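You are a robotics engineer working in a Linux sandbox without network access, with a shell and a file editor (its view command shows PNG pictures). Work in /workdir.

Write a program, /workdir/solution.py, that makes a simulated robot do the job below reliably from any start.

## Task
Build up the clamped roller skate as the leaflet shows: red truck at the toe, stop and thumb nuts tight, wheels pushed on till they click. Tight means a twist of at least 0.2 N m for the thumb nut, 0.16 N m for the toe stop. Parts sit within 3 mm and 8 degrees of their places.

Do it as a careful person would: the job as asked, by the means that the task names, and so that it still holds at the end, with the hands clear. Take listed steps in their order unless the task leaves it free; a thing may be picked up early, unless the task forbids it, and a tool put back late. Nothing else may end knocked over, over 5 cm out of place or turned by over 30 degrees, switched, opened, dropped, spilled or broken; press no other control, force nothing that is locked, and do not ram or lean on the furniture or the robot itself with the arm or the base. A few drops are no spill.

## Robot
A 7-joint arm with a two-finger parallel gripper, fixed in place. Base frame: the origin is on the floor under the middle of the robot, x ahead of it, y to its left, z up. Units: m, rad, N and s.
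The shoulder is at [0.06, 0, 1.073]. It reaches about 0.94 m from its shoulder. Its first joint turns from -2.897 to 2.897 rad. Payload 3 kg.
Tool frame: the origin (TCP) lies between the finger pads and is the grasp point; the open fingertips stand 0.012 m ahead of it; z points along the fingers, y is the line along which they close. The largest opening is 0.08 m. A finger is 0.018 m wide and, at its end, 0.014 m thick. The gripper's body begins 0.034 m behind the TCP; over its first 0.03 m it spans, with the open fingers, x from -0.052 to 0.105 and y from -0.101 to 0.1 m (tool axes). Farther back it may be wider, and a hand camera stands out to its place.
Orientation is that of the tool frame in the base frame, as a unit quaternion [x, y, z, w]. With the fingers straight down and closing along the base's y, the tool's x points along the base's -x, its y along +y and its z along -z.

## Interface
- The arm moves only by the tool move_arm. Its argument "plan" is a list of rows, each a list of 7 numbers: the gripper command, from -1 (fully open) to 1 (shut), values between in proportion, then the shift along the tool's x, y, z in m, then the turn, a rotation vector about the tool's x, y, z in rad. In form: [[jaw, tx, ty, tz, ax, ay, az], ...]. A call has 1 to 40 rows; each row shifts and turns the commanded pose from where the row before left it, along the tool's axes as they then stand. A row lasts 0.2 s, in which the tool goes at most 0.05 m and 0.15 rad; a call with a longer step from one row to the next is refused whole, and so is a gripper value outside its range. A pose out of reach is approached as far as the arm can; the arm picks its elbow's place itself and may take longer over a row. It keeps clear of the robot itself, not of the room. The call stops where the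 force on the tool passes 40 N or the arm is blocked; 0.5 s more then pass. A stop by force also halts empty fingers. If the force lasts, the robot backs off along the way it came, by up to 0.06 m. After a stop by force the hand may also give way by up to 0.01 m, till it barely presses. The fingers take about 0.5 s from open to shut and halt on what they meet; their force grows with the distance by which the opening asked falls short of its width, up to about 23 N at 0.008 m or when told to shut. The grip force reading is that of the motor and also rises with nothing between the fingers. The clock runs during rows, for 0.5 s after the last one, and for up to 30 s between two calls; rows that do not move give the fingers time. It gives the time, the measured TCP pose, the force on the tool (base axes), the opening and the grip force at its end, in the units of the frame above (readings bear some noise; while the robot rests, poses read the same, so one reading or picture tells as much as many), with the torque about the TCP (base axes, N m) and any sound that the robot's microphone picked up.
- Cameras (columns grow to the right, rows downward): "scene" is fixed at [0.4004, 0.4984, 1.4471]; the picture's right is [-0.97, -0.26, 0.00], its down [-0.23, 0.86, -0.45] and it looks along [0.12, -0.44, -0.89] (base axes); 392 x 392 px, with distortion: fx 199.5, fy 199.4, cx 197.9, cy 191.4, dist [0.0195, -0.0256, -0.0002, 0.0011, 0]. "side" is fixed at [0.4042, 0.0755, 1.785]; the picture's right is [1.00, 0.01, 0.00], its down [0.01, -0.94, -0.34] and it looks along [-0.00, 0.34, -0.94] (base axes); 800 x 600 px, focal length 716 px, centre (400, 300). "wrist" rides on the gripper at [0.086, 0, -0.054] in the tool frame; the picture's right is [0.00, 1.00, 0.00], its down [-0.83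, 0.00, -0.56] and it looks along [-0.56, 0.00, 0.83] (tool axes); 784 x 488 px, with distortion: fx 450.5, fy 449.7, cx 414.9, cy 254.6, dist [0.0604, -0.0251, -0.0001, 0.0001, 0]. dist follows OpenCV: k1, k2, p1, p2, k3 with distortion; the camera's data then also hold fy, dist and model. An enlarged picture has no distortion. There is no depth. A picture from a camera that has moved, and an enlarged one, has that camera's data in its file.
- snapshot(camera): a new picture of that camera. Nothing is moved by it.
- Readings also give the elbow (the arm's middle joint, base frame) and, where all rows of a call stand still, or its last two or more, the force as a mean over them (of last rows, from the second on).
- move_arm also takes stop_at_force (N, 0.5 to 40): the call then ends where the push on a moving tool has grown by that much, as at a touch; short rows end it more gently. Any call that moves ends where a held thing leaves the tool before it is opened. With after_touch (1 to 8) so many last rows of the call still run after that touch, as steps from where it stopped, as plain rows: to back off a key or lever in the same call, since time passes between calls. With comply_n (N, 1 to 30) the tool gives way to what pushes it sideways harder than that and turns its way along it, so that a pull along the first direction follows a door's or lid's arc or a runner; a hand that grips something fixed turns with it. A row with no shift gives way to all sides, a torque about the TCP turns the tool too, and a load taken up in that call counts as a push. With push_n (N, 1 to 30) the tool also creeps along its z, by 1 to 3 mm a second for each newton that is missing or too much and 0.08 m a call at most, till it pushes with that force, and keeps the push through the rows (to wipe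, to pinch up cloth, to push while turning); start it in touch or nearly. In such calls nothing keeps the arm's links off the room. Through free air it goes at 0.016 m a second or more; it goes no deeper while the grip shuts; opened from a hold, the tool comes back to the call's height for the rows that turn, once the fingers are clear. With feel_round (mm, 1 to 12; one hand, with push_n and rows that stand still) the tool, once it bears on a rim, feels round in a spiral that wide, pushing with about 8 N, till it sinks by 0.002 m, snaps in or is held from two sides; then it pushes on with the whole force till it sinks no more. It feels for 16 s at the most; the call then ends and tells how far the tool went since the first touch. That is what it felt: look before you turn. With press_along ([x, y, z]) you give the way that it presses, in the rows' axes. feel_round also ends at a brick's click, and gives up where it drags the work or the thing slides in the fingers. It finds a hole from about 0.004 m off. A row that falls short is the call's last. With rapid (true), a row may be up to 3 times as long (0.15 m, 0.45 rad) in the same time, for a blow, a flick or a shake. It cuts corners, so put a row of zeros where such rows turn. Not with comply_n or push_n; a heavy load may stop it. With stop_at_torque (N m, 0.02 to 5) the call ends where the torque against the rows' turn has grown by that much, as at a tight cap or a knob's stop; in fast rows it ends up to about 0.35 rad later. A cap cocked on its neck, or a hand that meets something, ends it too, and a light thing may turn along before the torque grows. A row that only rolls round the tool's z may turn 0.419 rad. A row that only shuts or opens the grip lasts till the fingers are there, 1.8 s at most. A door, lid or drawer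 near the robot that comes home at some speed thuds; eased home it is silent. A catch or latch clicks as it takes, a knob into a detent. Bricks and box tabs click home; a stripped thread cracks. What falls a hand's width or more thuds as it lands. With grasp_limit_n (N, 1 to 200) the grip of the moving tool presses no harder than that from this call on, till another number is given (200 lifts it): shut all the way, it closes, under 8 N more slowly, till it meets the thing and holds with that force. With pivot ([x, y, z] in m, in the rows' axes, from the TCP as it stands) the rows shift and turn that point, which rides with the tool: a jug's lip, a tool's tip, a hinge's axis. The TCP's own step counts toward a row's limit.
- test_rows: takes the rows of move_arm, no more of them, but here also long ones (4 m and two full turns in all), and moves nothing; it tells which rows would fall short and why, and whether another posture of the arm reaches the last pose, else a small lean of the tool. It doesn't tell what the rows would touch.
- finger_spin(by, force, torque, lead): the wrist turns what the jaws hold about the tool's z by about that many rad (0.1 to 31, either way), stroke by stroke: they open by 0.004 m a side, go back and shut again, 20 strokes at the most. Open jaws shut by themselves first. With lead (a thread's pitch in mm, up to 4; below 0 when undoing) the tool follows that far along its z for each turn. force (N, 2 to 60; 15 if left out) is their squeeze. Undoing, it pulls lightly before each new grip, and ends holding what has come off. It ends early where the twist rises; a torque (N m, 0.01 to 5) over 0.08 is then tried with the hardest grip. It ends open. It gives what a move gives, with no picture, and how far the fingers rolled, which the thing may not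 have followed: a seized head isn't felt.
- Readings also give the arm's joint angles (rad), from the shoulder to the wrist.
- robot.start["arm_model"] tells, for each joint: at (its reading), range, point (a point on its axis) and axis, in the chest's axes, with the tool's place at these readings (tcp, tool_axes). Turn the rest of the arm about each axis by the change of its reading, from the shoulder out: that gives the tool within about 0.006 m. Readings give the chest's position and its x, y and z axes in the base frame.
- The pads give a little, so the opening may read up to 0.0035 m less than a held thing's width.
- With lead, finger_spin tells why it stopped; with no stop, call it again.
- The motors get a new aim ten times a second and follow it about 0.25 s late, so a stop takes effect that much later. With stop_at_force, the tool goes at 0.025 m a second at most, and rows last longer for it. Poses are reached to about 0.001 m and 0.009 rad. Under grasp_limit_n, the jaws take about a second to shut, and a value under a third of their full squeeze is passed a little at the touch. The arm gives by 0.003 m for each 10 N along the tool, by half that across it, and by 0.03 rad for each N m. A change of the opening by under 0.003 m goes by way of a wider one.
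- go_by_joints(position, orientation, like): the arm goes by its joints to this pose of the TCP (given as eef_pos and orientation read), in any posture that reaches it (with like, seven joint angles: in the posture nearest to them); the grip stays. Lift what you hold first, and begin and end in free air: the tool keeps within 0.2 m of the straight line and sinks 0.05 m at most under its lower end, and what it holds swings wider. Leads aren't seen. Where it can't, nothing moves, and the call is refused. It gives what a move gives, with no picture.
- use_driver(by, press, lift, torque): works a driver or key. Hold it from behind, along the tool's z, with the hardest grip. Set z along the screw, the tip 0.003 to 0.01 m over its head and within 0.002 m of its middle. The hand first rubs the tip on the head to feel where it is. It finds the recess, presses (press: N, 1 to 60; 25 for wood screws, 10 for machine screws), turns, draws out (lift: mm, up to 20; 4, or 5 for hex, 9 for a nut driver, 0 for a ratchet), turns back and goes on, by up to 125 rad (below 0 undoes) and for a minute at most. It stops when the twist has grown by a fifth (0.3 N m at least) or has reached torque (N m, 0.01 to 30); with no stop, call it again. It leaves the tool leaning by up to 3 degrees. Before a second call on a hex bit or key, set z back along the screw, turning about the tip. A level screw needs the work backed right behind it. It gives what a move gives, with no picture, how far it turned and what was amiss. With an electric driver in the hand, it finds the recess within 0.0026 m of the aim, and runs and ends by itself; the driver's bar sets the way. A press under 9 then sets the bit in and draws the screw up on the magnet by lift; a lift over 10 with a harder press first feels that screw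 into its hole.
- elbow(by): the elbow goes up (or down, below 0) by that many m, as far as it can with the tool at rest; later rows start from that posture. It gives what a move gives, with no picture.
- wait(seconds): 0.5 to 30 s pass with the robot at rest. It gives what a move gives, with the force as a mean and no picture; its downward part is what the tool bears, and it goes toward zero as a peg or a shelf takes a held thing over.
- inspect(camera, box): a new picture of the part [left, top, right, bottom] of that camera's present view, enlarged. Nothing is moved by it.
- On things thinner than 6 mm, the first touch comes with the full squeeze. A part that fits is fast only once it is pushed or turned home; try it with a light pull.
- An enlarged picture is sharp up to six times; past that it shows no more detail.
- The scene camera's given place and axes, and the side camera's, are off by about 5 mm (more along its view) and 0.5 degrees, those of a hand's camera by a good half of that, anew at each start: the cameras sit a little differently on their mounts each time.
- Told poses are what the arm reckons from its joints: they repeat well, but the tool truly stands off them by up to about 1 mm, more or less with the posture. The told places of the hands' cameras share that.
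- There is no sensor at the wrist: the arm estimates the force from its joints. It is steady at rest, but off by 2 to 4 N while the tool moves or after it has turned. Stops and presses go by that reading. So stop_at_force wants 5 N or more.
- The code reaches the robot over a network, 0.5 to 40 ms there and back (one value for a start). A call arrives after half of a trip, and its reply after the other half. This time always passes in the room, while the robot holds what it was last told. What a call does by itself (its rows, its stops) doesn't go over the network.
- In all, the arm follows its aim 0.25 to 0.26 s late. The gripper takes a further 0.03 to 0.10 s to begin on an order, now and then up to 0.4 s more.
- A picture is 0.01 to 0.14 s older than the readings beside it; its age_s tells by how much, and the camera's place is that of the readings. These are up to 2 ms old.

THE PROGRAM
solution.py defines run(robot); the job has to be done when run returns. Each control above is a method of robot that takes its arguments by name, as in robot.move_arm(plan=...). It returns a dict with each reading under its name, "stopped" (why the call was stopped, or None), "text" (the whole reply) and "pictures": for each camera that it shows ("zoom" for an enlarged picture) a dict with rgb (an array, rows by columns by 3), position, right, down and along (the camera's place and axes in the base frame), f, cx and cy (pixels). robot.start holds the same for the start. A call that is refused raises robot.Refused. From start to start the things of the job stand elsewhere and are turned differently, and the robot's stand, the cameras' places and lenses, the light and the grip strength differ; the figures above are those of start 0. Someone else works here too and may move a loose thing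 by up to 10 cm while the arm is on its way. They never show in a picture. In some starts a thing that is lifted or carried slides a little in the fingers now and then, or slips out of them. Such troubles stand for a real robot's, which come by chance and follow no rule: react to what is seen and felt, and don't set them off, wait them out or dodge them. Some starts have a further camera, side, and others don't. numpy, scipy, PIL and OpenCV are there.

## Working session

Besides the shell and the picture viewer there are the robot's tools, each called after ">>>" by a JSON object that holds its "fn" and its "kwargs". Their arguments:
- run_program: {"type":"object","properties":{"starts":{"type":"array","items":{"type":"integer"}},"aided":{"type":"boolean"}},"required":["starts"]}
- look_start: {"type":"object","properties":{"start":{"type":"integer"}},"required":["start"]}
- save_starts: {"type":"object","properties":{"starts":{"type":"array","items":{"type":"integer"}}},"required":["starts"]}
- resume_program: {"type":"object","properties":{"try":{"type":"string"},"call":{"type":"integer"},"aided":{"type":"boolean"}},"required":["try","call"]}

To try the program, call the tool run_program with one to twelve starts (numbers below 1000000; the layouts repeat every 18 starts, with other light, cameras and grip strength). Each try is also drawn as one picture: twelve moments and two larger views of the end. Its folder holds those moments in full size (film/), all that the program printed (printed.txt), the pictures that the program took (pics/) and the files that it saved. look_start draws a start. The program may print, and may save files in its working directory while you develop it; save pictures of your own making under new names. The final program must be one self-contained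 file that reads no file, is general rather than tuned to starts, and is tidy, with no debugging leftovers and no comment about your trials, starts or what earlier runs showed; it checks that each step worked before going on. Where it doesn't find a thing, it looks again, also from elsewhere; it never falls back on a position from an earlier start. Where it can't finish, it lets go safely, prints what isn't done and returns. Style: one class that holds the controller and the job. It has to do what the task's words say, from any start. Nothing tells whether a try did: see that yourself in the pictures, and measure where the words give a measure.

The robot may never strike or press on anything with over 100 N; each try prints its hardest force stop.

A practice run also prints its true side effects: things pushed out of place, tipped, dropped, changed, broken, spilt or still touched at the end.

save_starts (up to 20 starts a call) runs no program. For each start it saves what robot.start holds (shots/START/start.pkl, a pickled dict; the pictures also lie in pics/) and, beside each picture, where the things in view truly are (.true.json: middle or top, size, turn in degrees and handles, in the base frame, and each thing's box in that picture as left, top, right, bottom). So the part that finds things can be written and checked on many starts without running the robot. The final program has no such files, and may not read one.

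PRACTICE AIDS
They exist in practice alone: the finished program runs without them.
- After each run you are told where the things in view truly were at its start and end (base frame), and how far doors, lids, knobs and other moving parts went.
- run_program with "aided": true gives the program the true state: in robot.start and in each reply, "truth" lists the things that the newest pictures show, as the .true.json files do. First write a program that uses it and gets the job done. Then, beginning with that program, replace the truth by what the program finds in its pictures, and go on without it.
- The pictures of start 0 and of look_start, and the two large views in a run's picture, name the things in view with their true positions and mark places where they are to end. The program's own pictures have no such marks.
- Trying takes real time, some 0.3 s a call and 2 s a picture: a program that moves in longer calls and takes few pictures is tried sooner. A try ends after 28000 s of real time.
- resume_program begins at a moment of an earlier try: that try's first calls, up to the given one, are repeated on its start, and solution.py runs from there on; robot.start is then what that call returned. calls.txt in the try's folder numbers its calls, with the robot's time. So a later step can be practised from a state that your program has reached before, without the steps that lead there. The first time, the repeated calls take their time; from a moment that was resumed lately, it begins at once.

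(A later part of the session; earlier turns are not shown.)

```bash
cd /workdir; cat src/3_vision.py
```

```text
# --------------------------------------------------------------------------------------- pictures

def make_view(picture, correction, tool, gap):
    """An undistorted picture with the pose of its camera, as told and as corrected."""
    K = np.array([[picture['f'], 0, picture['cx'] - 0.5],
                  [0, picture.get('fy', picture['f']), picture['cy'] - 0.5], [0, 0, 1]])
    rgb, border = np.ascontiguousarray(picture['rgb'], np.uint8), 3
    if picture.get('dist') is not None:
        maps = cv2.initUndistortRectifyMap(K, np.array(picture['dist'], float), None, K, rgb.shape[1::-1], cv2.CV_32FC1)
        rgb, border = cv2.remap(rgb, *maps, cv2.INTER_CUBIC, borderMode=cv2.BORDER_REPLICATE), 12
    told = frame(picture['position'], picture['along'], picture['right'])
    return Record(focal=K.diagonal()[:2], middle=K[:2, 2], size=np.array(rgb.shape[1::-1]), rgb=rgb, blurs={},
                  border=border, told=told, T=told @ correction, tool=tool, screens=fingers(tool, gap))


def project(view, points):
    c = (np.asarray(points) - view.T[:3, 3]) @ view.T[:3, :3]
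    return c[..., :2] / np.maximum(c[..., 2:], 1e-3) * view.focal + view.middle


def inside(view, uv):
    return ((uv > view.border) & (uv < view.size - 1 - view.border)).all(-1)


def sample(image, uv):
    uv = uv.astype(np.float32)
    return cv2.remap(image, uv[..., 0], uv[..., 1], cv2.INTER_LINEAR, borderMode=cv2.BORDER_REPLICATE)


def blur(image, sigma):
    return cv2.GaussianBlur(image.astype(np.float32), (0, 0), sigma)


def split_colours(rgb):
    """Brightness, red against blue, and green against both."""
    r, g, b = np.moveaxis(rgb, -1, 0)
    return (r + g + b) / 3, (r - b) / (r + g + b + 40), (2 * g - r - b) / (r + g + b + 40)


def tones(view, level=0):
    """The picture that edges are sought in, each level blurred twice as much as the one before."""
    if level not in view.blurs:
        light, warm, green = split_colours(blur(view.rgb, 0.9 * 2 ** level))
        view.blurs[level] = np.dstack([0.3 * np.sqrt(light + 4), 3 * warm, 2 * green])
    return view.blurs[level]


def silhouette(view, things, level=0.0):
    """Where the things, as (shape, pose), cover the picture with pieces that rise above the level."""
    mask = np.zeros(view.size[::-1], np.uint8)
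    for shape, T in things:
        for piece in shape.pieces:
            points = apply(T, piece.corners if piece.radius < 0.1 else shape.skin)
            points = points[apply(inv(view.T), points)[:, 2] > 0.02]
            if len(points) and points[:, 2].max() > level:
                cv2.fillConvexPoly(mask, cv2.convexHull(np.rint(project(view, points)).astype(np.int32)), 1)
    return mask


def ramp(x, zero, one):
    return np.clip((x - zero) / (one - zero), 0, 1)


def white_balance(views):
    """The gains that bring the commonest colour, the bench's wood, to a set tone."""
    pixels = np.vstack([view.rgb[::4, ::4].reshape(-1, 3) for view in views]).astype(np.float32)
    hues = np.column_stack(split_colours(pixels)[1:])
    return np.float32([165, 128, 90]) / np.median(pixels[length(hues - np.median(hues, 0)) < 0.03], 0)


def likeness(view, colour, gains):
    """How much each pixel looks like the colour, from 0 to 1."""
    light, warm, green = split_colours(blur(view.rgb, max(0.9, view.focal[0] / 1200)) * gains)
    if colour == 'blue':
        return ramp(warm, 0.02, -0.06) * ramp(green, 0, -0.04)
    if colour == 'teal':
        return ramp(warm, 0.04, -0.04) * ramp(green, 0.03, 0.07)
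    if colour == 'yellow':
        return ramp(warm, 0.12, 0.2) * ramp(green, 0.03, 0.07)
    if colour == 'orange':
        return ramp(warm, 0.25, 0.32) * ramp(green, -0.06, -0.1) * ramp(green + 0.6 * warm, -0.03, 0.03)
    if colour == 'red':
        return ramp(green, -0.08, -0.14) * ramp(green + 0.6 * warm, 0.03, -0.03)
    plain = ramp(abs(green), 0.06, 0.03) * ramp(warm, -0.06, -0.02)
    if colour == 'black':
        return plain * ramp(light + 300 * warm, 125, 95) * ramp(warm, 0.24, 0.18)
    grey = plain * ramp(warm + light / 4000, 0.21, 0.14) * ramp(light, 35, 60) * ramp(green, -0.03, -0.012)
    return np.maximum(grey, ramp(view.rgb.min(2).astype(np.float32), 215, 235))


# ---------------------------------------------------------------------------------- fitting shapes

def find_edges(view, uv, normal, reach):
    """How far along each normal the likeliest step in the picture lies (px), and how high it is."""
    level = int(np.clip(np.log2(reach / 4), 0, 3))
    s, gap = np.linspace(-1, 1, 21) * reach, 1.2 * 2 ** level
    line, across = uv[:, None] + normal[:, None] * s[:, None], normal[:, None] * gap
    image = tones(view, level)
    g = length(sample(image, line + across) - sample(image, line - across))
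    peak = (g[:, 1:-1] >= g[:, :-2]) & (g[:, 1:-1] >= g[:, 2:])
    k = np.argmax(peak * np.sqrt(g[:, 1:-1]) * np.exp(-0.7 * (s[1:-1] / reach) ** 2), 1) + 1
    i = np.arange(len(uv))
    a, b, c = g[i, k - 1], g[i, k], g[i, k + 1]
    fine = np.clip(0.5 * (a - c) / np.minimum(a - 2 * b + c, -1e-6), -0.5, 0.5)
    return s[k] + fine * (s[1] - s[0]), b * peak[i, k - 1]


def edge_errors(shape, T, view, reach, screens):
    """The offsets (m) of the picture's edges from those of the shape at T, and their derivatives
    by a shift and turn of the shape and of the camera, each in its own frame."""
    eye = view.T[:3, 3]
    local, runs = contour(shape, apply(inv(T), eye))
    points = apply(T, local)
    uv = project(view, points)
    seen = inside(view, uv)
    for other, at in screens:
        if seen.any():
            seen[seen] = ~hides(other, at, points[seen], eye)
    if seen.sum() < 5:
        return None
    local, runs, points, uv = local[seen], runs[seen], points[seen], uv[seen]
    normal = unit(project(view, points + runs @ T[:3, :3].T * 1e-4) - uv)[:, ::-1] * [1, -1]
    c = apply(inv(view.T), points)
    scale = view.focal[0] / c[:, 2]
    reach_px = max(2.5, reach * scale.mean())
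    offset, height = find_edges(view, uv, normal, reach_px)
    slope = np.column_stack([normal, -(normal * c[:, :2]).sum(1) / c[:, 2]])
    own = slope @ view.T[:3, :3].T @ T[:3, :3]
    strength, spread = ramp(height, 0.04, 0.22), 0.7 if reach > 2.5 * MM else 0.4
    return Record(offset=offset / scale, weight=strength / (1 + (offset / (spread * reach_px)) ** 2) ** 2,
                  by_shape=np.hstack([own, cross(local, own)]), by_camera=-np.hstack([slope, cross(c, slope)]),
                  support=strength * np.exp(-(offset / max(1.0, 0.3 * reach_px)) ** 2))


def guess(T, shifts, turns, axes=np.eye(4), about=(0, 0, 0)):
    """A pose to start a fit from, with how far it may be off along (mm) and round (degrees) the axes."""
    own, sway = T[:3, :3].T @ axes[:3, :3], np.zeros((6, 6))
    sway[:3, :3], sway[3:, 3:] = own * np.multiply(shifts, MM), own * np.multiply(turns, DEG)
    sway[:3, 3:] = np.cross(about, sway[3:, 3:].T).T
    return Record(T=T, sway=sway, moved=np.zeros(6))


def fit_step(shape, fit, views, reach, screens):
    """Scores a fit by the edges that the pictures bear out, and moves it toward them within its sway."""
    normal, pull, support = np.eye(6), -fit.moved, [np.zeros(5)]
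    for view, hiding in zip(views, screens):
        e = edge_errors(shape, fit.T, view, reach, hiding)
        if e:
            J = e.by_shape @ fit.sway
            weight = e.weight / (2 * (0.2 * MM + reach / 6) ** 2)
            normal, pull = normal + J.T @ (J * weight[:, None]), pull + J.T @ (weight * e.offset)
            support.append(e.support)
    change, support = np.linalg.solve(normal, pull), np.concatenate(support)
    step = fit.sway @ change
    fit.T, fit.moved = fit.T @ pose(step[:3], step[3:]), fit.moved + change
    fit.score, fit.merit, fit.seen = support.mean(), (support - 0.25).sum(), len(support) - 5


def colour_inside(shape, T, view, mask):
    """The mask's sum over the shape's silhouette and the silhouette's known area, in square mm."""
    corners = [np.rint(project(view, apply(T, piece.corners))).clip(-2000, 2000).astype(np.int32) for piece in shape.pieces]
    low, high = np.vstack(corners).min(0).clip(0), np.vstack(corners).max(0).clip(0) + 1
    part = mask[low[1]:high[1], low[0]:high[0]]
    if not part.size:
        return np.zeros(2)
    cover = np.zeros(part.shape, np.uint8)
    for uv in corners:
        cv2.fillConvexPoly(cover, cv2.convexHull(uv - low), 1)
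    values = part[(cover > 0) & np.isfinite(part)]
    return np.array([values.sum(), len(values)]) * (length(T[:3, 3] - view.T[:3, 3]) / view.focal[0] / MM) ** 2


def best_fit(shape, fits, views, reaches, screens=(), masks=()):
    """Fits every guess with ever shorter reaches (mm), dropping the worse half after each.
    With masks of the shape's colour, covering that colour counts too."""
    around = apply(fits[0].T, shape.centre) + block(*[(-1, 0, 1)] * 3) / MM * (shape.radius + 10 * MM)
    screens = [[s for s in [*view.screens, *screens] if may_hide(*s, around, view.T[:3, 3])] for view in views]
    for n, reach in enumerate(reaches):
        for fit in fits:
            fit_step(shape, fit, views, reach * MM, screens)
            if n and masks:
                total, area = sum(colour_inside(shape, fit.T, view, mask) for view, mask in zip(views, masks))
                fit.colour = total / (area + 1)
                fit.merit += (total - 0.4 * area) / (4 * shape.grain / MM)
        fits = sorted(fits, key=lambda fit: -fit.merit)[:max(3, len(fits) // 2) if n else None]
    return fits[0]


def search_flat(views, lines, where, half, yaws, cell):
    """The poses near where at which a level outline matches the views best, best first."""
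    n = fft.next_fast_len(int(2 * (half + length(lines).max()) / cell))
    ticks = (np.arange(2 * n) - n + 0.5) * cell / 2
    grid = apply(where, np.stack([*np.meshgrid(ticks, ticks), np.zeros((2 * n, 2 * n))], -1))
    field = np.zeros((n, n), np.complex64)
    for view in views:
        uv = project(view, grid)
        down, right = np.gradient(sample(tones(view), uv), axis=(0, 1))
        edge = ((right + 1j * down) ** 2).sum(-1) * inside(view, uv)
        edge /= abs(edge) + 0.003
        field += cv2.resize(blur(np.dstack([edge.real, edge.imag]), 1.5), (n, n), interpolation=cv2.INTER_AREA) @ [1, 1j]
    spectrum, (points, runs) = fft.fft2(field), along_lines(lines, cell / 2)
    points, runs = points[:, :2] @ [1, 1j], runs[:, :2] @ [1, 1j]
    spots = ticks[::2] + cell / 4
    best, best_yaw = np.full((n, n), -1.0), np.zeros((n, n))
    for yaw in yaws:
        at, kernel = points * np.exp(1j * yaw) / cell, np.zeros((n, n), np.complex64)
        np.add.at(kernel, (np.rint(at.imag).astype(int), np.rint(at.real).astype(int)), -(runs * np.exp(1j * yaw)) ** 2)
        score = fft.ifft2(spectrum * fft.fft2(kernel).conj()).real / len(points) / len(views)
        best_yaw[score > best] = yaw
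        best = np.maximum(best, score)
    best[np.maximum.outer(abs(spots), abs(spots)) > half] = -1
    return [where @ pose([spots[c], spots[r], 0], Z * best_yaw[r, c]) for r, c in peaks(best, 5, -1)]


def peaks(field, apart, least):
    """The rows and columns of the field's local maxima above least, highest first."""
    rows, cols = np.nonzero((field == cv2.dilate(field, np.ones((apart, apart)))) & (field > least))
    return [(rows[k], cols[k]) for k in np.argsort(-field[rows, cols])[:40]]


def shift_by_pads(view):
    """The shift of the camera that best puts dark inside the pads' edges and light outside."""
    points, runs = along_lines(PAD_LINES, 1.5 * MM)
    outward = np.where(abs(runs[:, 2:]) > 0.5, np.sign(points[:, 1:2]) * Y, Z) * 0.4 * MM
    shifts = block(np.arange(-9, 9, 0.6), np.arange(-9, 9, 0.6), np.arange(-14, 14.5))
    light, score = tones(view)[..., 0].copy(), 0
    for side in (1, -1):
        c = apply(inv(view.told) @ view.tool, points + side * outward) - shifts[:, None]
        score = score + side * sample(light, c[..., :2] / c[..., 2:] * view.focal + view.middle)
    return shifts[np.argmax(np.sqrt(score.clip(0)).sum(1))]


def calibrate(views, skate, correction):
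    """Fits the skate's pose and the correction of the camera's pose to the views, and returns both."""
    error = np.r_[correction[:3, 3], rotvec_of(correction)]
    prior = np.diag((0.3 * MM / np.array([1, 1, 1, 1e-5, 1e-5, 1, 0.005, 0.005, 0.005, 0.006, 0.006, 0.006])) ** 2)
    for reach in np.array([3, 3, 2, 2, 1.5, 1, 1, 0.7, 0.7]) * MM:
        normal, pull = prior.copy(), -prior @ np.r_[np.zeros(6), error]
        for view in views:
            view.T = view.told @ pose(error[:3], error[3:])
            for e, moves in ((edge_errors(SKATE, skate, view, reach, view.screens), 1),
                             (edge_errors(PAD_EDGES, view.tool, view, reach / 2, []), 0)):
                if e:
                    J = np.hstack([e.by_shape * moves, e.by_camera])
                    normal += 0.05 * J.T @ (J * e.weight[:, None])
                    pull += 0.05 * J.T @ (e.weight * e.offset)
        change = np.linalg.solve(normal, pull)
        skate, error = skate @ pose(change[:3], Z * change[5]), error + change[6:]
    return skate, pose(error[:3], error[3:])


# ------------------------------------------------------------------------------ finding loose parts

def mask_of(kind, view, gains, screens, level):
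    """Where the picture has the part's colour. It is NaN where screens may hide a part at that level."""
    mask = likeness(view, kind.colour, gains)
    mask[cv2.dilate(silhouette(view, [*view.screens, *screens], level), np.ones((5, 5))) > 0] = np.nan
    return mask


def change_of(view, earlier):
    """Where the picture differs from an earlier one taken from the same place."""
    rays = np.dstack([*np.meshgrid(*map(np.arange, view.size)), np.ones(view.size[::-1])])
    rays[..., :2] = (rays[..., :2] - view.middle) / view.focal
    before = sample(tones(earlier, 1), project(earlier, apply(view.T, 0.3 * rays)))
    return np.float32(ramp(length(tones(view, 1) - before), 0.15, 0.35))


def spots_of(views, masks, plane, radius):
    """Places on the plane where most pictures show a patch of about that radius in their masks."""
    cell = 3
    grid = apply(plane, block(np.arange(-210, 330, cell), np.arange(-540, 540, cell), [0])).reshape(180, -1, 3)
    votes, count = 0, 1
    for view, mask in zip(views, masks):
        uv = project(view, grid)
        flat = np.where(inside(view, uv), sample(mask, uv), np.nan)
        votes, count = votes + np.nan_to_num(flat), count + ~np.isnan(flat)
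    share, sigma = votes / count * (count > 2), radius / MM / cell / 2
    field = blur(share, sigma) - 0.8 * blur(share, 3 * sigma)
    return [grid[k] for k in peaks(field, int(3 * sigma) | 1, max(0.04, field.max() / 4))]


def outlines_of(shape):
    """Evenly spread directions, and 64 points on the shape's edges as they show from each."""
    if not hasattr(shape, 'outlines'):
        k = np.arange(150)
        rise = 1 - (2 * k + 1) / len(k)
        ways = np.column_stack([np.sqrt(1 - rise ** 2) * np.cos(2.4 * k), np.sqrt(1 - rise ** 2) * np.sin(2.4 * k), rise])
        edges = [np.hstack(contour(shape, shape.centre + 0.3 * way)) for way in ways]
        edges = np.float32([e[np.linspace(0, len(e) - 1, 64).astype(int)] for e in edges])
        shape.outlines = ways, edges[..., :3] - np.float32(shape.centre), edges[..., 3:]
    return shape.outlines


def patch_of(view, mask, centre, half):
    """A square round centre as the view shows it, at two pixels to the millimetre. Gives its pose,
    its distance, and side by side the edges that run in each of six directions and the mask."""
    T = frame(centre, centre - view.T[:3, 3], view.T[:3, 0])
    ticks = np.arange(-half, half, 0.5 * MM)
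    uv = project(view, apply(T, np.stack([*np.meshgrid(ticks, ticks), np.zeros((len(ticks),) * 2)], -1)))
    far, known = length(centre - view.T[:3, 3]), inside(view, uv)
    down, right = np.gradient(sample(tones(view, int(view.focal[0] * MM / far > 4)), uv), axis=(0, 1))
    edge = ((right + 1j * down) ** 2).sum(-1) * known
    edge /= abs(edge) + 0.003
    layers = [(-2 * (edge * np.exp(-1j * k * np.pi / 3)).real - abs(edge)).clip(0) for k in range(6)]
    return T, far, np.hstack([*layers, np.nan_to_num(np.where(known, sample(mask, uv), np.nan), nan=0.3)])


def rough_poses(shape, centre, views, masks, floor, spread):
    """Poses near centre that suit the views' edges and masks, found by many random climbs."""
    dice, (ways, edges, runs) = np.random.default_rng(0), outlines_of(shape)
    half, many = shape.radius + 3 * spread, 3 if shape is TRUCK else 1
    skin = np.float32(dice.permutation(shape.skin[abs(shape.skin[:, 1]) < 40 * MM])[:32] - shape.centre)
    patches = [patch_of(view, mask, centre, half) for view, mask in zip(views, masks)]
    places, turns = dice.normal(0, spread, (2000 * many, 3)), Rotation.random(2000 * many, dice)
    for keep, size in zip((160, 130, 110, 90, 70, 60, 50, 40, 30, 20, 14, 8), np.geomspace(3, 0.7, 12)):
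        R = turns.as_matrix().astype(np.float32)
        score = -30 * (floor - centre[2] - places[:, 2] - (R[:, 2] @ skin.T).min(1)).clip(0)
        for T, far, layers in patches:
            own, side = R.transpose(0, 2, 1) @ np.float32(T[:3, :3]), len(layers)
            k = np.argmin(own[..., 2] @ ways.T, 1)
            c = np.concatenate([edges[k] @ own, skin @ own], 1) + np.float32(places @ T[:3, :3])[:, None]
            uv = ((c[..., :2] / (1 + c[..., 2:] / np.float32(far)) + np.float32(half)) * 2000).clip(0, side - 1)
            x, y = np.moveaxis(runs[k] @ own[..., :2], -1, 0)
            uv[:, :64, 0] += np.rint(np.arctan2(y, x) * (6 / np.pi)).astype(int) % 6 * side
            uv[:, 64:, 0] += 6 * side
            seen = sample(blur(layers, 1.6 * size), uv)
            score += (np.tanh(seen[:, :64] * (1 + 1.5 * size)).mean(1) + 0.7 * seen[:, 64:].mean(1)) / len(views)
        score = score.reshape(-1, 10)
        best = (np.arange(len(score)) * 10 + score.argmax(1))[np.argsort(-score.max(1))[:keep * many]].repeat(10)
        jolt = dice.normal(0, size * MM, (len(best), 6)) * (np.arange(len(best)) % 10 > 0)[:, None]
        places = places[best] + 0.6 * jolt[:, :3]
        turns = Rotation.from_rotvec(jolt[:, 3:] / min(shape.radius * 0.7, 20 * MM)) * turns[best]
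    return [pose(centre + place, turn) @ pose(-shape.centre) for place, turn in zip(places[::10], turns.as_rotvec()[::10])]


def fit_part(kind, centre, views, masks, screens, floor, known=()):
    """The best pose of a part near centre, trying the known poses and those turned over too."""
    shape = kind.shape
    poses = rough_poses(shape, centre, views, masks, floor, 2 * MM + shape.radius / 10)
    poses += [*known, *(T @ pose(Z * kind.band.sum(), Y * np.pi) for T in poses[:2])]
    poses = [T for T in poses if apply(T, shape.corners)[:, 2].min() > floor - 6 * MM] or poses
    fit = best_fit(shape, [guess(T, 4, 12, about=shape.centre) for T in poses], views,
                   [2.5, 2.5, 2, 2, 1.5, 1.5, 1.2, 1.2], screens, masks)
    if shape is TRUCK:
        return fit
    ends = [frame(middle, way * np.sign(fit.T[2, 2])) @ pose(-Z * kind.band.mean())
            for middle in [apply(fit.T, Z * kind.band.mean())] for way in (Z, -Z)] * int(abs(fit.T[2, 2]) > 0.97)
    fits = [guess(T, 3, 0.5) for T in ends] + [guess(T, 3, 5) for T in (fit.T, fit.T @ pose(Z * kind.band.sum(), Y * np.pi))]
    return best_fit(shape, fits, views, [2, 1.5, 1.2, 1.2], screens, masks)


def right_way_round(kind, T, views, before):
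    """Of the two poses of a part whose ends are shaped alike, the one with z up or toward a wheel's
    dark cap. Where the views do not show a wheel's faces well, it is taken to point as in the pose before."""
    vote = T[2, 2] if kind.shape is WASHER or kind.shape is BARREL else 0.02 * T[:3, 2] @ before[:3, 2] * (kind.shape is WHEEL)
    for view, (z, sign) in product(views, ((0, -1), (30, 1)) * (kind.shape is WHEEL)):
        facing = unit(apply(inv(T), view.T[:3, 3]) - Z * z * MM)[2] * sign
        hub, rim = (project(view, apply(T, circle(r, z))) for r in (8.5, 14))
        if facing > 0.3 and inside(view, rim).mean() > 0.6:
            vote += (facing - 0.3) * sign * (0.4 - np.median(sample(view.rgb, hub[None])) / (np.median(sample(view.rgb, rim[None])) + 1))
    return T if vote >= 0 else T @ pose(Z * kind.band.sum(), Y * np.pi)


def middle_of(part):
    return apply(part.T, part.kind.shape.centre)


def make_part(kind, T, score=1.0):
    """A part at T. lead is how far it must be drawn before it is free."""
    return Record(kind=kind, T=T, score=score, lead=np.zeros(3))


def find_parts(kind, count, views, masks, screens, floor, parts, known, spots, doubts):
    """Makes the parts of a kind up to count, seeking first in the known poses and then at the spots.
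    A sighting counts less at the doubts, places where a close look has found nothing."""
    shape = kind.shape
    for T, centre in [(T, apply(T, shape.centre)) for T in known] + [(None, spot) for spot in spots]:
        sure = [middle_of(part) for part in parts if part.score > kind.sure]
        if len(sure) >= count:
            break
        showing = [(view, mask) for view, mask in zip(views, masks) if inside(view, project(view, centre))
                   and np.isfinite(sample(mask, project(view, centre)[None, None]))]
        if len(showing) < 2 or any(length(centre - other) < shape.radius for other in sure):
            continue
        near, own = zip(*sorted(showing, key=lambda pair: length(pair[0].T[:3, 3] - centre))[:3])
        fit = (fit_part(kind, centre, near, own, screens, floor) if T is None else
               best_fit(shape, [guess(T, 1.5, 2)], near, [3, 2, 1.5, 1.2], screens, own))
        part = make_part(kind, fit.T, fit.score * 0.75 ** sum(length(apply(fit.T, shape.centre) - at) < 0.02 for at in doubts))
        twins = [other for other in parts if length(middle_of(other) - middle_of(part)) < shape.radius]
        if fit.score > 0.2 and fit.colour > 0.4 and all(other.score < part.score for other in twins):
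            parts = [other for other in parts if not any(other is twin for twin in twins)] + [part]
    return sorted(parts, key=lambda part: -part.score)[:count]


def find_furniture(views, skate):
    """The poses of the left and the right parts board and of the leaflet."""
    screens, found = [(BOOT, skate), (SKATE, skate)], []
    for side in (1, -1):
        where = skate @ pose(np.array([0, side * 205, TABLE + 8]) * MM)
        poses = search_flat(views, BOARD_OUTLINE, where, 0.08, np.arange(-30, 31, 1.5) * DEG, 2.5 * MM)
        found.append(best_fit(BOARD, [guess(T, (5, 5, 0.3), (0, 0, 2)) for T in poses[:3]], views, [5, 3, 2, 2], screens))
    where = skate @ pose(np.array([230, 0, TABLE + 3]) * MM)
    poses = search_flat(views, block([0], (-210, 210), [0])[None], where, 0.1, np.arange(-20, 21) * DEG, 2.5 * MM)
    fits = [guess(T @ pose([0, y * MM, -3 * MM]), (5, 20, 0.5), (0, 0, 2)) for T in poses[:3] for y in range(-60, 61, 20)]
    return [*found, best_fit(LEAFLET, fits, views, [15, 10, 6, 4, 3, 2], screens)]


def homes_of(shape, boards):
    """The poses in which the boards hold parts of that shape."""
    homes = []
    for board, inward in zip(boards, (-1, 1)):
        if shape is WASHER:
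            homes += [board @ pose(place) for place in block([25], (0, 55 * inward), [10])]
        if shape is WHEEL:
            homes += [board @ frame(place + Y * inward * 15 * MM, -inward * Y) for place in block([-121], (-40, 40), [28])]
        if shape is TRUCK:
            homes += [board @ pose(np.array([85, 0, 20]) * MM)]
    return homes


def fit_held(kind, held, view):
    """The pose of a part in the fingers. Since it was at held it may have slid, or turned as the pads shut."""
    shape, truck, shifty = kind.shape, kind.shape is TRUCK, kind.shape is TRUCK or kind.shape is CONE
    axis, down = np.array([27, 0, 18]) * MM, unit(Z - view.tool[2, :3]) * [1, 0, 1]

    def fit_from(pitches, rolls, slides, shifts, turns):
        fits = []
        for pitch, roll, slide in product(pitches, rolls, slides):
            H = pose(slide) @ PAD @ turned(Y * pitch * DEG) @ inv(PAD) @ held @ pose(axis, Y * roll * DEG) @ pose(-axis)
            fits.append(guess(view.tool @ H, shifts, turns, view.tool, apply(inv(H), PAD[:3, 3])))
        return best_fit(shape, fits, [view], [3, 2.5, 2, 1.5, 1.2, 1, 1, 0.7])

    fit = fit_from([0], [0], np.outer((0, 3, 6, 9), down) * MM, (1, 0.4, 2), (2, 4 if shifty else 1.5, 2))
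    if fit.score < (0.5 if shifty else 0.25):
        wide = fit_from(range(-30, 31, 10), range(-24, 25, 8) if truck else [0], block((-4, 0, 4), [0], (0, 5)), (3, 0.5, 3), 6)
        if wide.score > fit.score + 0.1 and wide.merit > fit.merit:
            return wide
    return fit


def fit_on_seat(kind, goal, entry, views, masks, screens):
    """The best pose of a part that is at the goal or caught on the way there. A truck may also lie askew."""
    shape, reaches = kind.shape, [2.5, 2.5, 2, 1.5, 1.5, 1, 1]
    fits = [guess(goal @ pose(Z * way), (0.8, 0.8, 2), 3) for way in np.arange(MM, entry + 3 * MM, 3 * MM)]
    fit = best_fit(shape, fits, views, reaches, screens, masks)
    if shape is TRUCK and fit.score < 0.35:
        turns = product((-12, 0, 12), (-9, 0), (-18, -6, 6, 18))
        tilted = best_fit(shape, [guess(goal @ pose(Z * 4 * MM, np.multiply(turn, DEG)), 2, 6) for turn in turns],
                          views, [4, 3, *reaches], screens, masks)
        askew = fit_part(kind, apply(goal, shape.centre), views, masks, screens, goal[2, 3] - 30 * MM, [tilted.T])
        return askew if askew.score > 0.35 and askew.colour > 0.7 else fit
    return fit
```

View /workdir/runs/033_start9014/001_locate.jpg

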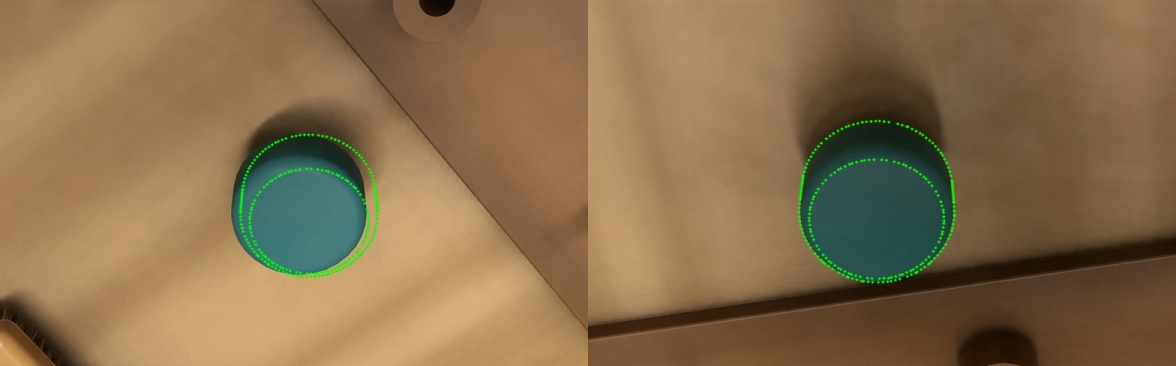

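View /workdir/runs/033_start9014/006_pregrasp.jpg

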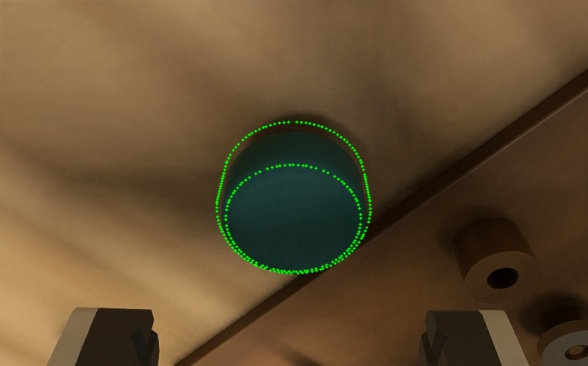

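```bash
cd /workdir; cat dev/h.py; cat src/2_models.py; cat dev/wrap.py; tail -30 runs/033_start9014/printed.txt
```

```text
import os; os.environ['OMP_NUM_THREADS']='1'; os.environ['OPENBLAS_NUM_THREADS']='1'
import sys,pickle,glob,time; sys.path.insert(0,'/workdir/dev')
from mont import mont
for f in sorted(glob.glob('/workdir/src/[1-9]*.py')): exec(compile(open(f).read(),f,'exec'))
cv2.setNumThreads(1); np.set_printoptions(suppress=True,linewidth=200,precision=3)
def draw(v,shape,T,step=0.001,col=(0,255,0),img=None,r=10):
    img=v.rgb.copy() if img is None else img
    sh=Record(**{**vars(shape),'grain':step}); P,_=contour(sh,apply(inv(T),v.T[:3,3]))
    for u in project(v,apply(T,P)):
        if abs(u).max()<5000: cv2.circle(img,(int(u[0]*16),int(u[1]*16)),r,col,-1,cv2.LINE_AA,4)
    return img
RUNS=['runs/010_start0']+[f'runs/011_start{1800+k}' for k in range(1,10)]+[f'runs/012_start{1800+k}' for k in range(10,18)]
def load(k,tags=None):
    d='/workdir/'+(RUNS[k] if isinstance(k,int) else k); L=pickle.load(open(d+'/log.pkl','rb')); S,c,M,things=pickle.load(open(d+'/cal.pkl','rb')); V=[]
    for tag,tool,gap,p,tr in L:
        if tags and (tag if isinstance(tag,str) else 'part') not in tags: continue
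        p=dict(p); p['rgb']=cv2.imdecode(p['rgb'],1); v=make_view(p,c,tool,gap); v.tag=tag; V.append(v)
    return Record(S=S,c=c,M=M,things=things,V=V)
def ortho(V,F,xs,ys,cell):
    g=np.stack(np.meshgrid(np.arange(*xs,cell),np.arange(*ys,cell)[::-1],[0.]),-1)[:,:,0]*MM; P=apply(F,g); out=[]
    for v in V:
        uv=project(v,P); im=sample(v.rgb,uv).astype(np.float32); im[~inside(v,uv)|(uv[...,1]>385)&(abs(uv[...,0]-415)>170)]=np.nan; out.append(im)
    return out
def get_arm(n=0): return make_arm(pickle.load(open(f'/workdir/shots/{n}/start.pkl','rb')))
class U_(pickle.Unpickler):
    def persistent_load(s,k): return KINDS[k[1:]] if k[1:] in KINDS else globals()[k]
def rec(path):
    r=Record(**U_(open(glob.glob('/workdir/runs/'+path+'*.pkl')[0],'rb')).load())
    for v in r.V: v.rgb=cv2.imdecode(v.rgb,1)
    r.kind=next((k for k in KINDS.values() if k.shape is r.shape),None); r.floor=r.S[2,3]+TABLE*MM
    r.scr=[s for s in r.screens if not (s[0] is r.shape and length(apply(s[1],r.shape.centre)-apply(r.T,r.shape.centre))<.015)]
    return r
def state(run,n):
    J=SkateBuilder.__new__(SkateBuilder); vars(J).update(U_(open(f'/workdir/runs/{run}/state{n}.pkl','rb')).load()); return J
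def nearest(J,T,hand,but):
    out=[]
    for sh,P in [*J.flat,*J.screens(but)]:
        room=make_room([(sh,P)]); g=arm_gaps(J.arm,room,T,hand)
        if g.min()<.0099: out.append((next(k for k,v in globals().items() if v is sh and k.isupper()),(g*1000).round(1).tolist()))
    return out
# ------------------------------------------------------------------------- the things (sizes in mm)

# The skate's frame lies on its plate midway between the kingpins, with x toward the toe.
KINGPIN, CUP, BOSS = 47, 87, 122
PIN_TOP, BOSS_TOP, TABLE = 60.8, 19.3, -130.2
PLATE_HEIGHT = 0.868
PLATE = mirrored([(-107.5, 12), (-105.5, 18), (-101.5, 22), (-95.5, 23.6), (90, 27.4), (128, 14), (134, 9), (137, 0)])
SOLE = [(-134, 0), (-131, 15), (-120, 28), (-100, 34), (-60, 38), (-20, 41), (20, 47), (50, 50), (70, 48.5), (90, 43),
        (108, 33), (122, 21), (134, 4), (135, -10), (131, -23), (120, -36), (100, -47), (65, -51.5), (20, -47),
        (-15, -39), (-45, -36.5), (-75, -37), (-100, -35), (-120, -28), (-131, -15)]
SKATE = make_shape(
    [lathe(profile, (end * x, 0)) for end in (1, -1) for x, profile in (
        (KINGPIN, [(16, 0), (13.5, 10.3)]), (KINGPIN, [(4, 10.3), (4, PIN_TOP - 1.2), (3, PIN_TOP)]),
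        (CUP, [(9.5, 0), (9.5, 16.3)]))]
    + [lathe([(12.5, 0), (12, BOSS_TOP)], (BOSS, 0)), prism(PLATE, 0, -5)],
    [(loop(circle(r, z, (x, 0))), Z) for r, z, x in ((6.1, 16.3, CUP), (6.1, 16.3, -CUP), (5.7, BOSS_TOP, BOSS))])
OUTLINE = np.vstack([loop(prism(PLATE, 0)), loop(prism(SOLE, 0))])
BOOT = make_shape([np.vstack([prism(SOLE, -3, -14), prism(np.multiply(SOLE, (0.97, 0.96)), -40),
                              block((-120, 45), (-38, 38), [-64]), block((-110, -20), (-28, 28), [-92])]),
                   lathe([(20, TABLE), (20, -80)], (-75, 0), 12), lathe([(19, TABLE), (19, -50)], (85, 0), 12)])
BASE = make_shape([block((-130, 130), (-65, 65), (TABLE, TABLE + 8))]
                  + [lathe([(7, TABLE + 8), (7, TABLE + 12)], at, 6) for at in product((-111, 111), (-50, 50))])

# A parts board's frame lies on the middle of its top, with the wheels' rails toward -x.
BOARD = make_shape(
    [block((-165, 165), (-85, 85), (-8, 0)), lathe([(12, 0), (12, 20)], (85, 0), 16)]
    + [block((x - 3, x + 3), (-75, 75), (0, 4)) for x in (-140, -102)]
    + [block((106, 118), (y - 5, y + 5), (0, 30)) for y in (-26, 26)]
    + [lathe([(7, 0), (7, 10)], (25, 0), 12)], grain=4 * MM)
BOARD_OUTLINE = np.vstack([loop(prism([(-x, -y), (x, -y), (x, y), (-x, y)], 0)) + X * at * MM
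                           for x, y, at in ((165, 85, 0), (3, 75, -140), (3, 75, -102))])
STOP_HOLDER = make_shape([lathe([(11, 0), (11, 18)], (25, -55), 12)])
# The posts and the peg that bear a truck, with a margin, and a washer's stand in the washer's frame.
TRUCK_STAND = make_shape([block((104.5, 119.5), (y - 6.5, y + 6.5), (0, 30)) for y in (-26, 26)]
                         + [lathe([(3.5, 20), (3.5, 30)], (85, 0), 8)])
WASHER_STAND = make_shape([lathe([(7, -10), (7, 0)], n=12), lathe([(3.5, 0), (3.5, 6)], n=8)])

# The leaflet's frame lies on the table under the middle of its front edge.
LEAFLET = make_shape([np.vstack([block((0, 3), (-210, 210), [3]), block((151, 154), (-210, 210), [263])])],
                     grain=5 * MM, step=7 * MM)


def rims(radius, bottom, top):
    return [(loop(circle(radius, bottom)), -Z), (loop(circle(radius, top)), Z)]


def hanger(profile):
    return lathe(profile, n=24)[:, [0, 2, 1]] + np.array([27, 0, 18]) * MM


# A part's frame lies on its hole or stem, at the end that goes on first, and it goes on along -z.
WASHER = make_shape([lathe([(12.9, 0), (12.9, 4)])], rims(4.5, 0, 4))
BARREL = make_shape([lathe([(12, 0), (12, 12)])], rims(4.5, 0, 12))
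CONE = make_shape([lathe([(12, 0), (9.85, 12)])], rims(4.5, 0, 12))
NUT = make_shape([lathe([(9, 0), (9, 4)]), lathe([(13.2, 4), (13.2, 16)])], rims(4.3, 0, 16))
STOP = make_shape([lathe([(3, 0), (4, 1), (4, 12)], n=16), lathe([(17, 12), (20, 17), (20, 30.3), (19, 32.6), (17.2, 33.8)])],
                  rims(17.2, 12, 33.8)[1:])
WHEEL = make_shape([lathe([(17, 0), (27.2, 1), (28, 3.4), (28, 26.6), (27.2, 29), (17, 30)], n=40)],
                   rims(17, 0, 30) + rims(11, 0, 30) + rims(5.6, 0, 30)[:1], grain=3 * MM)
RING = [lathe([(13.5, 0), (13.5, 7)])]
PIVOT = [block((10, 44), (-8.75, 8.75), (0, 7)), lathe([(2.5, -20), (3.6, -19), (3.6, 0)], (40, 0), 16)]
STEM_TIP = np.array([40, 0, -20]) * MM
HANGER = [hanger([(6.15, -40), (7.8, -20), (8.15, 0), (7.8, 20), (6.15, 40)]),
          hanger([(3, -61), (4, -60), (4, 60), (3, 61)]), block((22.8, 31.2), (-13.9, 13.9), (0, 18))]
TRUCK = make_shape(RING + PIVOT + HANGER, rims(4.9, 0, 7), grain=3 * MM)

# In the order in which they are sought. band is the stretch of the axis along which the pads hold a
# part, width its width there, and sure the score above which a fit of it needs no rival.
KINDS = {name: Record(name=name, shape=shape, colour=colour, count=count, sure=sure,
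                      band=np.multiply(band, MM), width=width * MM)
         for name, shape, colour, count, sure, band, width in (
             ('wheel', WHEEL, 'orange', 4, 0.5, (3, 27), 56),
             ('toe stop', STOP, 'teal', 1, 0.5, (15.5, 31), 40),
             ('red truck', TRUCK, 'red', 1, 0.42, (0, 7), 27),
             ('blue cushion', BARREL, 'blue', 2, 0.5, (0, 12), 24),
             ('yellow cushion', CONE, 'yellow', 2, 0.5, (0, 8), 24),
             ('thumb nut', NUT, 'black', 2, 0.5, (4, 16), 26.4),
             ('silver truck', TRUCK, 'metal', 1, 0.42, (0, 7), 27),
             ('washer', WASHER, 'metal', 4, 0.55, (0, 4), 25.8))}

# One finger in the tool's frame, with its pad's face at y = 0.
FINGER = make_shape([block((-8.7, 8.7), (-0.5, 14), (-6, 12)),
                     np.vstack([block((-8.7, 8.7), (1, 14), [-6]), block((-10.5, 10.5), (1, 26), (-20, -36))])])
# The rest of the hand: its body, the box on it, its cable, the flange, the last link, the camera and its stalk.
HAND = make_shape([np.vstack([block((-19, 19), (-96, 96), [-33.7]), block((-19.5, 19.5), (-101, 101), [-40]),
                              block((-22, 22), (-101, 101), [-102])]),
                   block((-53, -19), (-17, 17), (-46.5, -85)), block((-6, 6), (44, 101), (-102, -124)),
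                   lathe([(33, -88), (33, -104)], n=8),
                   np.vstack([lathe([(47, -104), (49, -165)], n=10), block((-39, 39), [-45], (-104, -152)),
                              block((-33, 33), [-89], (-105, -134))]),
                   apply(pose(np.array([86, 0, -54]) * MM, -Y * 34 * DEG), block((-13, 13), (-13, 13), (0.5, -30))),
                   np.vstack([block([20], (-10, 10), (-88, -104)), block([85], (-10, 10), (-62, -84))])], step=10 * MM)
# The wrist, round its centre, with z along the tool's and x away from the last joint.
WRIST = [lathe([(56, -50), (56, 60), (50, 128)], n=10)[:, [0, 2, 1]], lathe([(49, 50), (49, -84)], (-88, 0), 10)]
# Where the dark pads end on the side toward the camera, with the hand wide open.
PAD_LINES = np.array([line for side in (1, -1) for line in (
    [(8.5, side * 49.3, -4), (8.5, side * 49.3, 7)], [(8.5, side * 41, 9.58), (8.5, side * 48, 9.78)])]) * MM
PAD_EDGES = Record(pieces=[], marks=[(PAD_LINES, X)], grain=0.7 * MM)


def fingers(tool, gap):
    return [(FINGER, tool @ turned(Z * half_turn) @ pose(Y * gap / 2)) for half_turn in (0, np.pi)]


# ---- dev wrapper
import pickle, os, time, json
cv2.setNumThreads(1); np.set_printoptions(suppress=True,linewidth=200,precision=1)
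OPT=json.load(open('/workdir/dev/opt.json'))
def _draw(v,shape,T,img):
    sh=Record(**{**vars(shape),'grain':.0012}); P,_=contour(sh,apply(inv(T),v.T[:3,3]))
    for u in project(v,apply(T,P)):
        if abs(u).max()<5000: cv2.circle(img,(int(u[0]*16),int(u[1]*16)),20,(0,255,0),-1,cv2.LINE_AA,4)
    return img
class Count:
    def __init__(s,r): s.r=r; s.n=0; s.start=r.start; s.Refused=r.Refused; s.t=0
    def __getattr__(s,k):
        def f(**a):
            try: r=getattr(s.r,k)(**a)
            except s.Refused as e: LOG.write(f'    refused after #{s.n} {k} {str(e)[:60]}\n'); raise
            s.n+=1; s.t=r.get('time_s',s.t)
            if r.get('stopped') or r.get('heard'): LOG.write(f"    #{s.n} {k} {(r.get('stopped') or '').replace('stopped in ','').replace('the force on the tool','F').replace('changed by as much as was asked','grew').split(';')[0][:50]} {r.get('heard') or ''}\n")
            return r
        return f
LOG=open('log.txt','w',buffering=1)
SH={id(v):k for k,v in list(globals().items()) if isinstance(v,Record) and hasattr(v,'pieces')}
class P_(pickle.Pickler):
    def persistent_id(s,o):
        if isinstance(o,Record):
            if id(o) in SH: return SH[id(o)]
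            for k,v in KINDS.items():
                if v is o: return 'K'+k
class U_(pickle.Unpickler):
    def persistent_load(s,k): return KINDS[k[1:]] if k[1:] in KINDS else globals()[k]
def sk_(s,p): return (apply(inv(s.skate),p)*1000).round().astype(int).tolist()
class Dev(SkateBuilder):
    k=0; nd=0
    def log(s,tag,*a):
        if tag=='!!': LOG.write(f"!! #{s.robot.n} {str(a[0])[:70]}\n")
        elif a and isinstance(a[0],(list,Record)):
            V,shape,fit,D=a; V=V if isinstance(V,list) else [V]; s.k+=1
            im=np.hstack([cv2.resize(_draw(v,shape,fit.T,v.rgb.copy()),(588,366),interpolation=cv2.INTER_AREA) for v in V])
            cv2.imwrite(f'{s.k:03d}_{tag}.jpg',im[...,::-1])
            P_(open(f'{s.k:03d}_{tag}.pkl','wb')).dump(dict(V=[Record(**{**vars(v),'blurs':{},'rgb':cv2.imencode('.jpg',v.rgb,[1,95])[1]}) for v in V],shape=shape,T=fit.T,D=D,screens=s.screens(),S=s.skate,gains=s.gains))
            r=rotvec_of(D)/DEG
            LOG.write(f"  {s.k:03d} {tag} {SH[id(shape)]} s{fit.score:.2f} c{getattr(fit,'colour',0):.2f} d{(apply(D,shape.centre*(tag=='locate'))-shape.centre*(tag=='locate'))*1000} r{r if tag!='locate' else round(angle(D[:3,2],Z)/DEG)}\n")
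        else: LOG.write(f"  {tag} "+' '.join(f'{x*1000:.1f}' if isinstance(x,float) else str(x).replace('\n',' | ')[:OPT.get('text',400)] for x in a)+'\n')
    def survey(s):
        n=s.robot.n; super().survey(); LOG.write(f"  survey {len(s.loose)}+{len(s.fitted())} in {s.robot.n-n} calls; low: "+' '.join(f"{p.kind.name[:4]}{(apply(inv(s.skate),middle_of(p))*1000).round().astype(int).tolist()}{p.score:.2f}" for p in s.loose if p.score<p.kind.sure+.03)+'\n')
    def pick(s,m):
        LOG.write(f"  pick {m.part.kind.name} at {(apply(inv(s.skate),middle_of(m.part))*1000).round()} t{angle(m.part.T[:3,2],Z)/DEG:.0f} {f'park{angle(m.put.goal[:3,2],Z)/DEG:.0f} {m.make.__name__[5:]} ' if m.seat.host is None else ''}c{m.cost:.1f} lean {angle(m.T[:3,2],-Z)/DEG:.0f}/{angle(m.put.T[:3,2],-Z)/DEG:.0f} {m.values.round().astype(int).tolist()}\n")
        super().pick(m); LOG.write(f"  gap {s.gap*1000:.1f} of {m.grip.width*1000:.1f}\n")
        r=vars(s).setdefault('rng',np.random.default_rng(int(s.skate[0,3]*1e7)))
        if r.random()<OPT.get('drops',0) and s.nd<1:
            s.nd+=1
            if r.random()<.4 and len(m.route)==2: s.way_back=[s.tool]; s.follow(pose(Z*r.uniform(.05,.09))@m.T); how='low'
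            else: s.follow(pose((m.put.route[0]-s.tool)[:3,3]*[1,1,0]*r.uniform(0,.6))@s.tool); how='high'
            at=sk_(s,apply(s.tool@m.grip.held,m.part.kind.shape.centre)); s.open_to(s.gap+.004); s.held=None
            LOG.write(f"  DROP {how} {m.part.kind.name} from {at}\n"); raise RuntimeError('test drop')
    def install(s,step,again):
        k=[x is step for x in s.steps].index(True)
        if k<getattr(s,'skip',0): return
        LOG.write(f"== {k} {step.name} call {s.robot.n} t={s.robot.t:.0f} cpu={time.process_time():.0f}\n")
        if not s.held: P_(open(f'state{s.robot.n}.pkl','wb')).dump({a:v for a,v in vars(s).items() if a not in('robot','reply','first_views','prepare')}|{'skip':k,'again':again})
        if k==0 and not again: P_(open('first.pkl','wb')).dump([Record(**{**vars(v),'blurs':{}}) for v in s.first_views])
        if not again: s.nd=0
        if OPT.get('stop')==k: raise SystemExit
        again=again or vars(s).pop('again',False)
        if not again and str(k) in OPT.get('mess',{}):
            sp=s.seat_of(step).poses[0][:3,3]; part=min(of_kind(s.loose,step.kind),key=lambda p:length(middle_of(p)-sp)); sh=part.kind.shape
            for tilt in OPT['mess'][str(k)]:
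                s.locate(part); ends=tilt<0; A=turned(Y*abs(tilt)*DEG); A=pose(-apply(A,sh.centre)*[1,1,0]-Z*apply(A,sh.corners)[:,2].min())@A
                pl=[apply(b,p) for b in s.boards for p in block([-42],(-40,0,40),[0])]
                seat=Record(poses=[T@B for p in pl for T in spins(pose(p+Z*MM),12) for B in spins(A,2)],off=Z,entry=.01,drop=.008,host=None)
                m=s.plan(part,[seat],grips=[g for g in first_grips(part.kind,seat) if g[0] is grip_on_ends] if ends else None)
                LOG.write(f"  MESS {tilt} {bool(m)} now t{angle(part.T[:3,2],Z)/DEG:.0f}\n")
                if m: s.pick(m); s.park(m)
            LOG.write("  MESS done\n")
        return super().install(step,again)
def run(robot):
    R=Count(robot)
    if OPT.get('resume'):
        d,n=OPT['resume']; J=Dev.__new__(Dev); vars(J).update(U_(open(f'/workdir/runs/{d}/state{n}.pkl','rb')).load()); J.robot=R; R.n=n; vars(J).setdefault('doubts',[])
        J.first_views=U_(open(f'/workdir/runs/{d}/first.pkl','rb')).load(); J.note(robot.start); J.prepare=lambda:None
    else: J=Dev(R)
    try: J.build()
    except SystemExit: pass
    LOG.write(f"end call {R.n} t={R.t:.0f} cpu={time.process_time():.0f}\n")
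toe stop: the toe stop is no longer where it was
toe stop: the toe stop is no longer where it was
toe stop: the toe stop is no longer where it was
toe stop: the toe stop is no longer where it was
toe stop: the toe stop is no longer where it was
toe stop: the toe stop is no longer where it was
toe stop: the toe stop is no longer where it was
toe stop: the toe stop is no longer where it was
Not done: toe stop, washer at the toe, washer at the heel, blue cushion at the toe, blue cushion at the heel, red truck at the toe, silver truck at the heel, yellow cushion at the toe, yellow cushion at the heel, washer at the toe, washer at the heel, thumb nut at the toe, thumb nut at the heel, wheel on the red truck, wheel on the red truck, wheel on the silver truck, wheel on the silver truck
```

```bash
cd /workdir; python3 -c "
import cv2,numpy as np
fs=['003_locate','005_locate','008_locate','012_locate','015_locate']
ims=[cv2.imread(f'runs/033_start9014/{f}.jpg') for f in fs]
w=max(i.shape[1] for i in ims)
cv2.imwrite('dev/tmp.png',np.vstack([cv2.copyMakeBorder(i,0,0,0,w-i.shape[1],0) for i in ims]))
"
```

```text
(no output)
```

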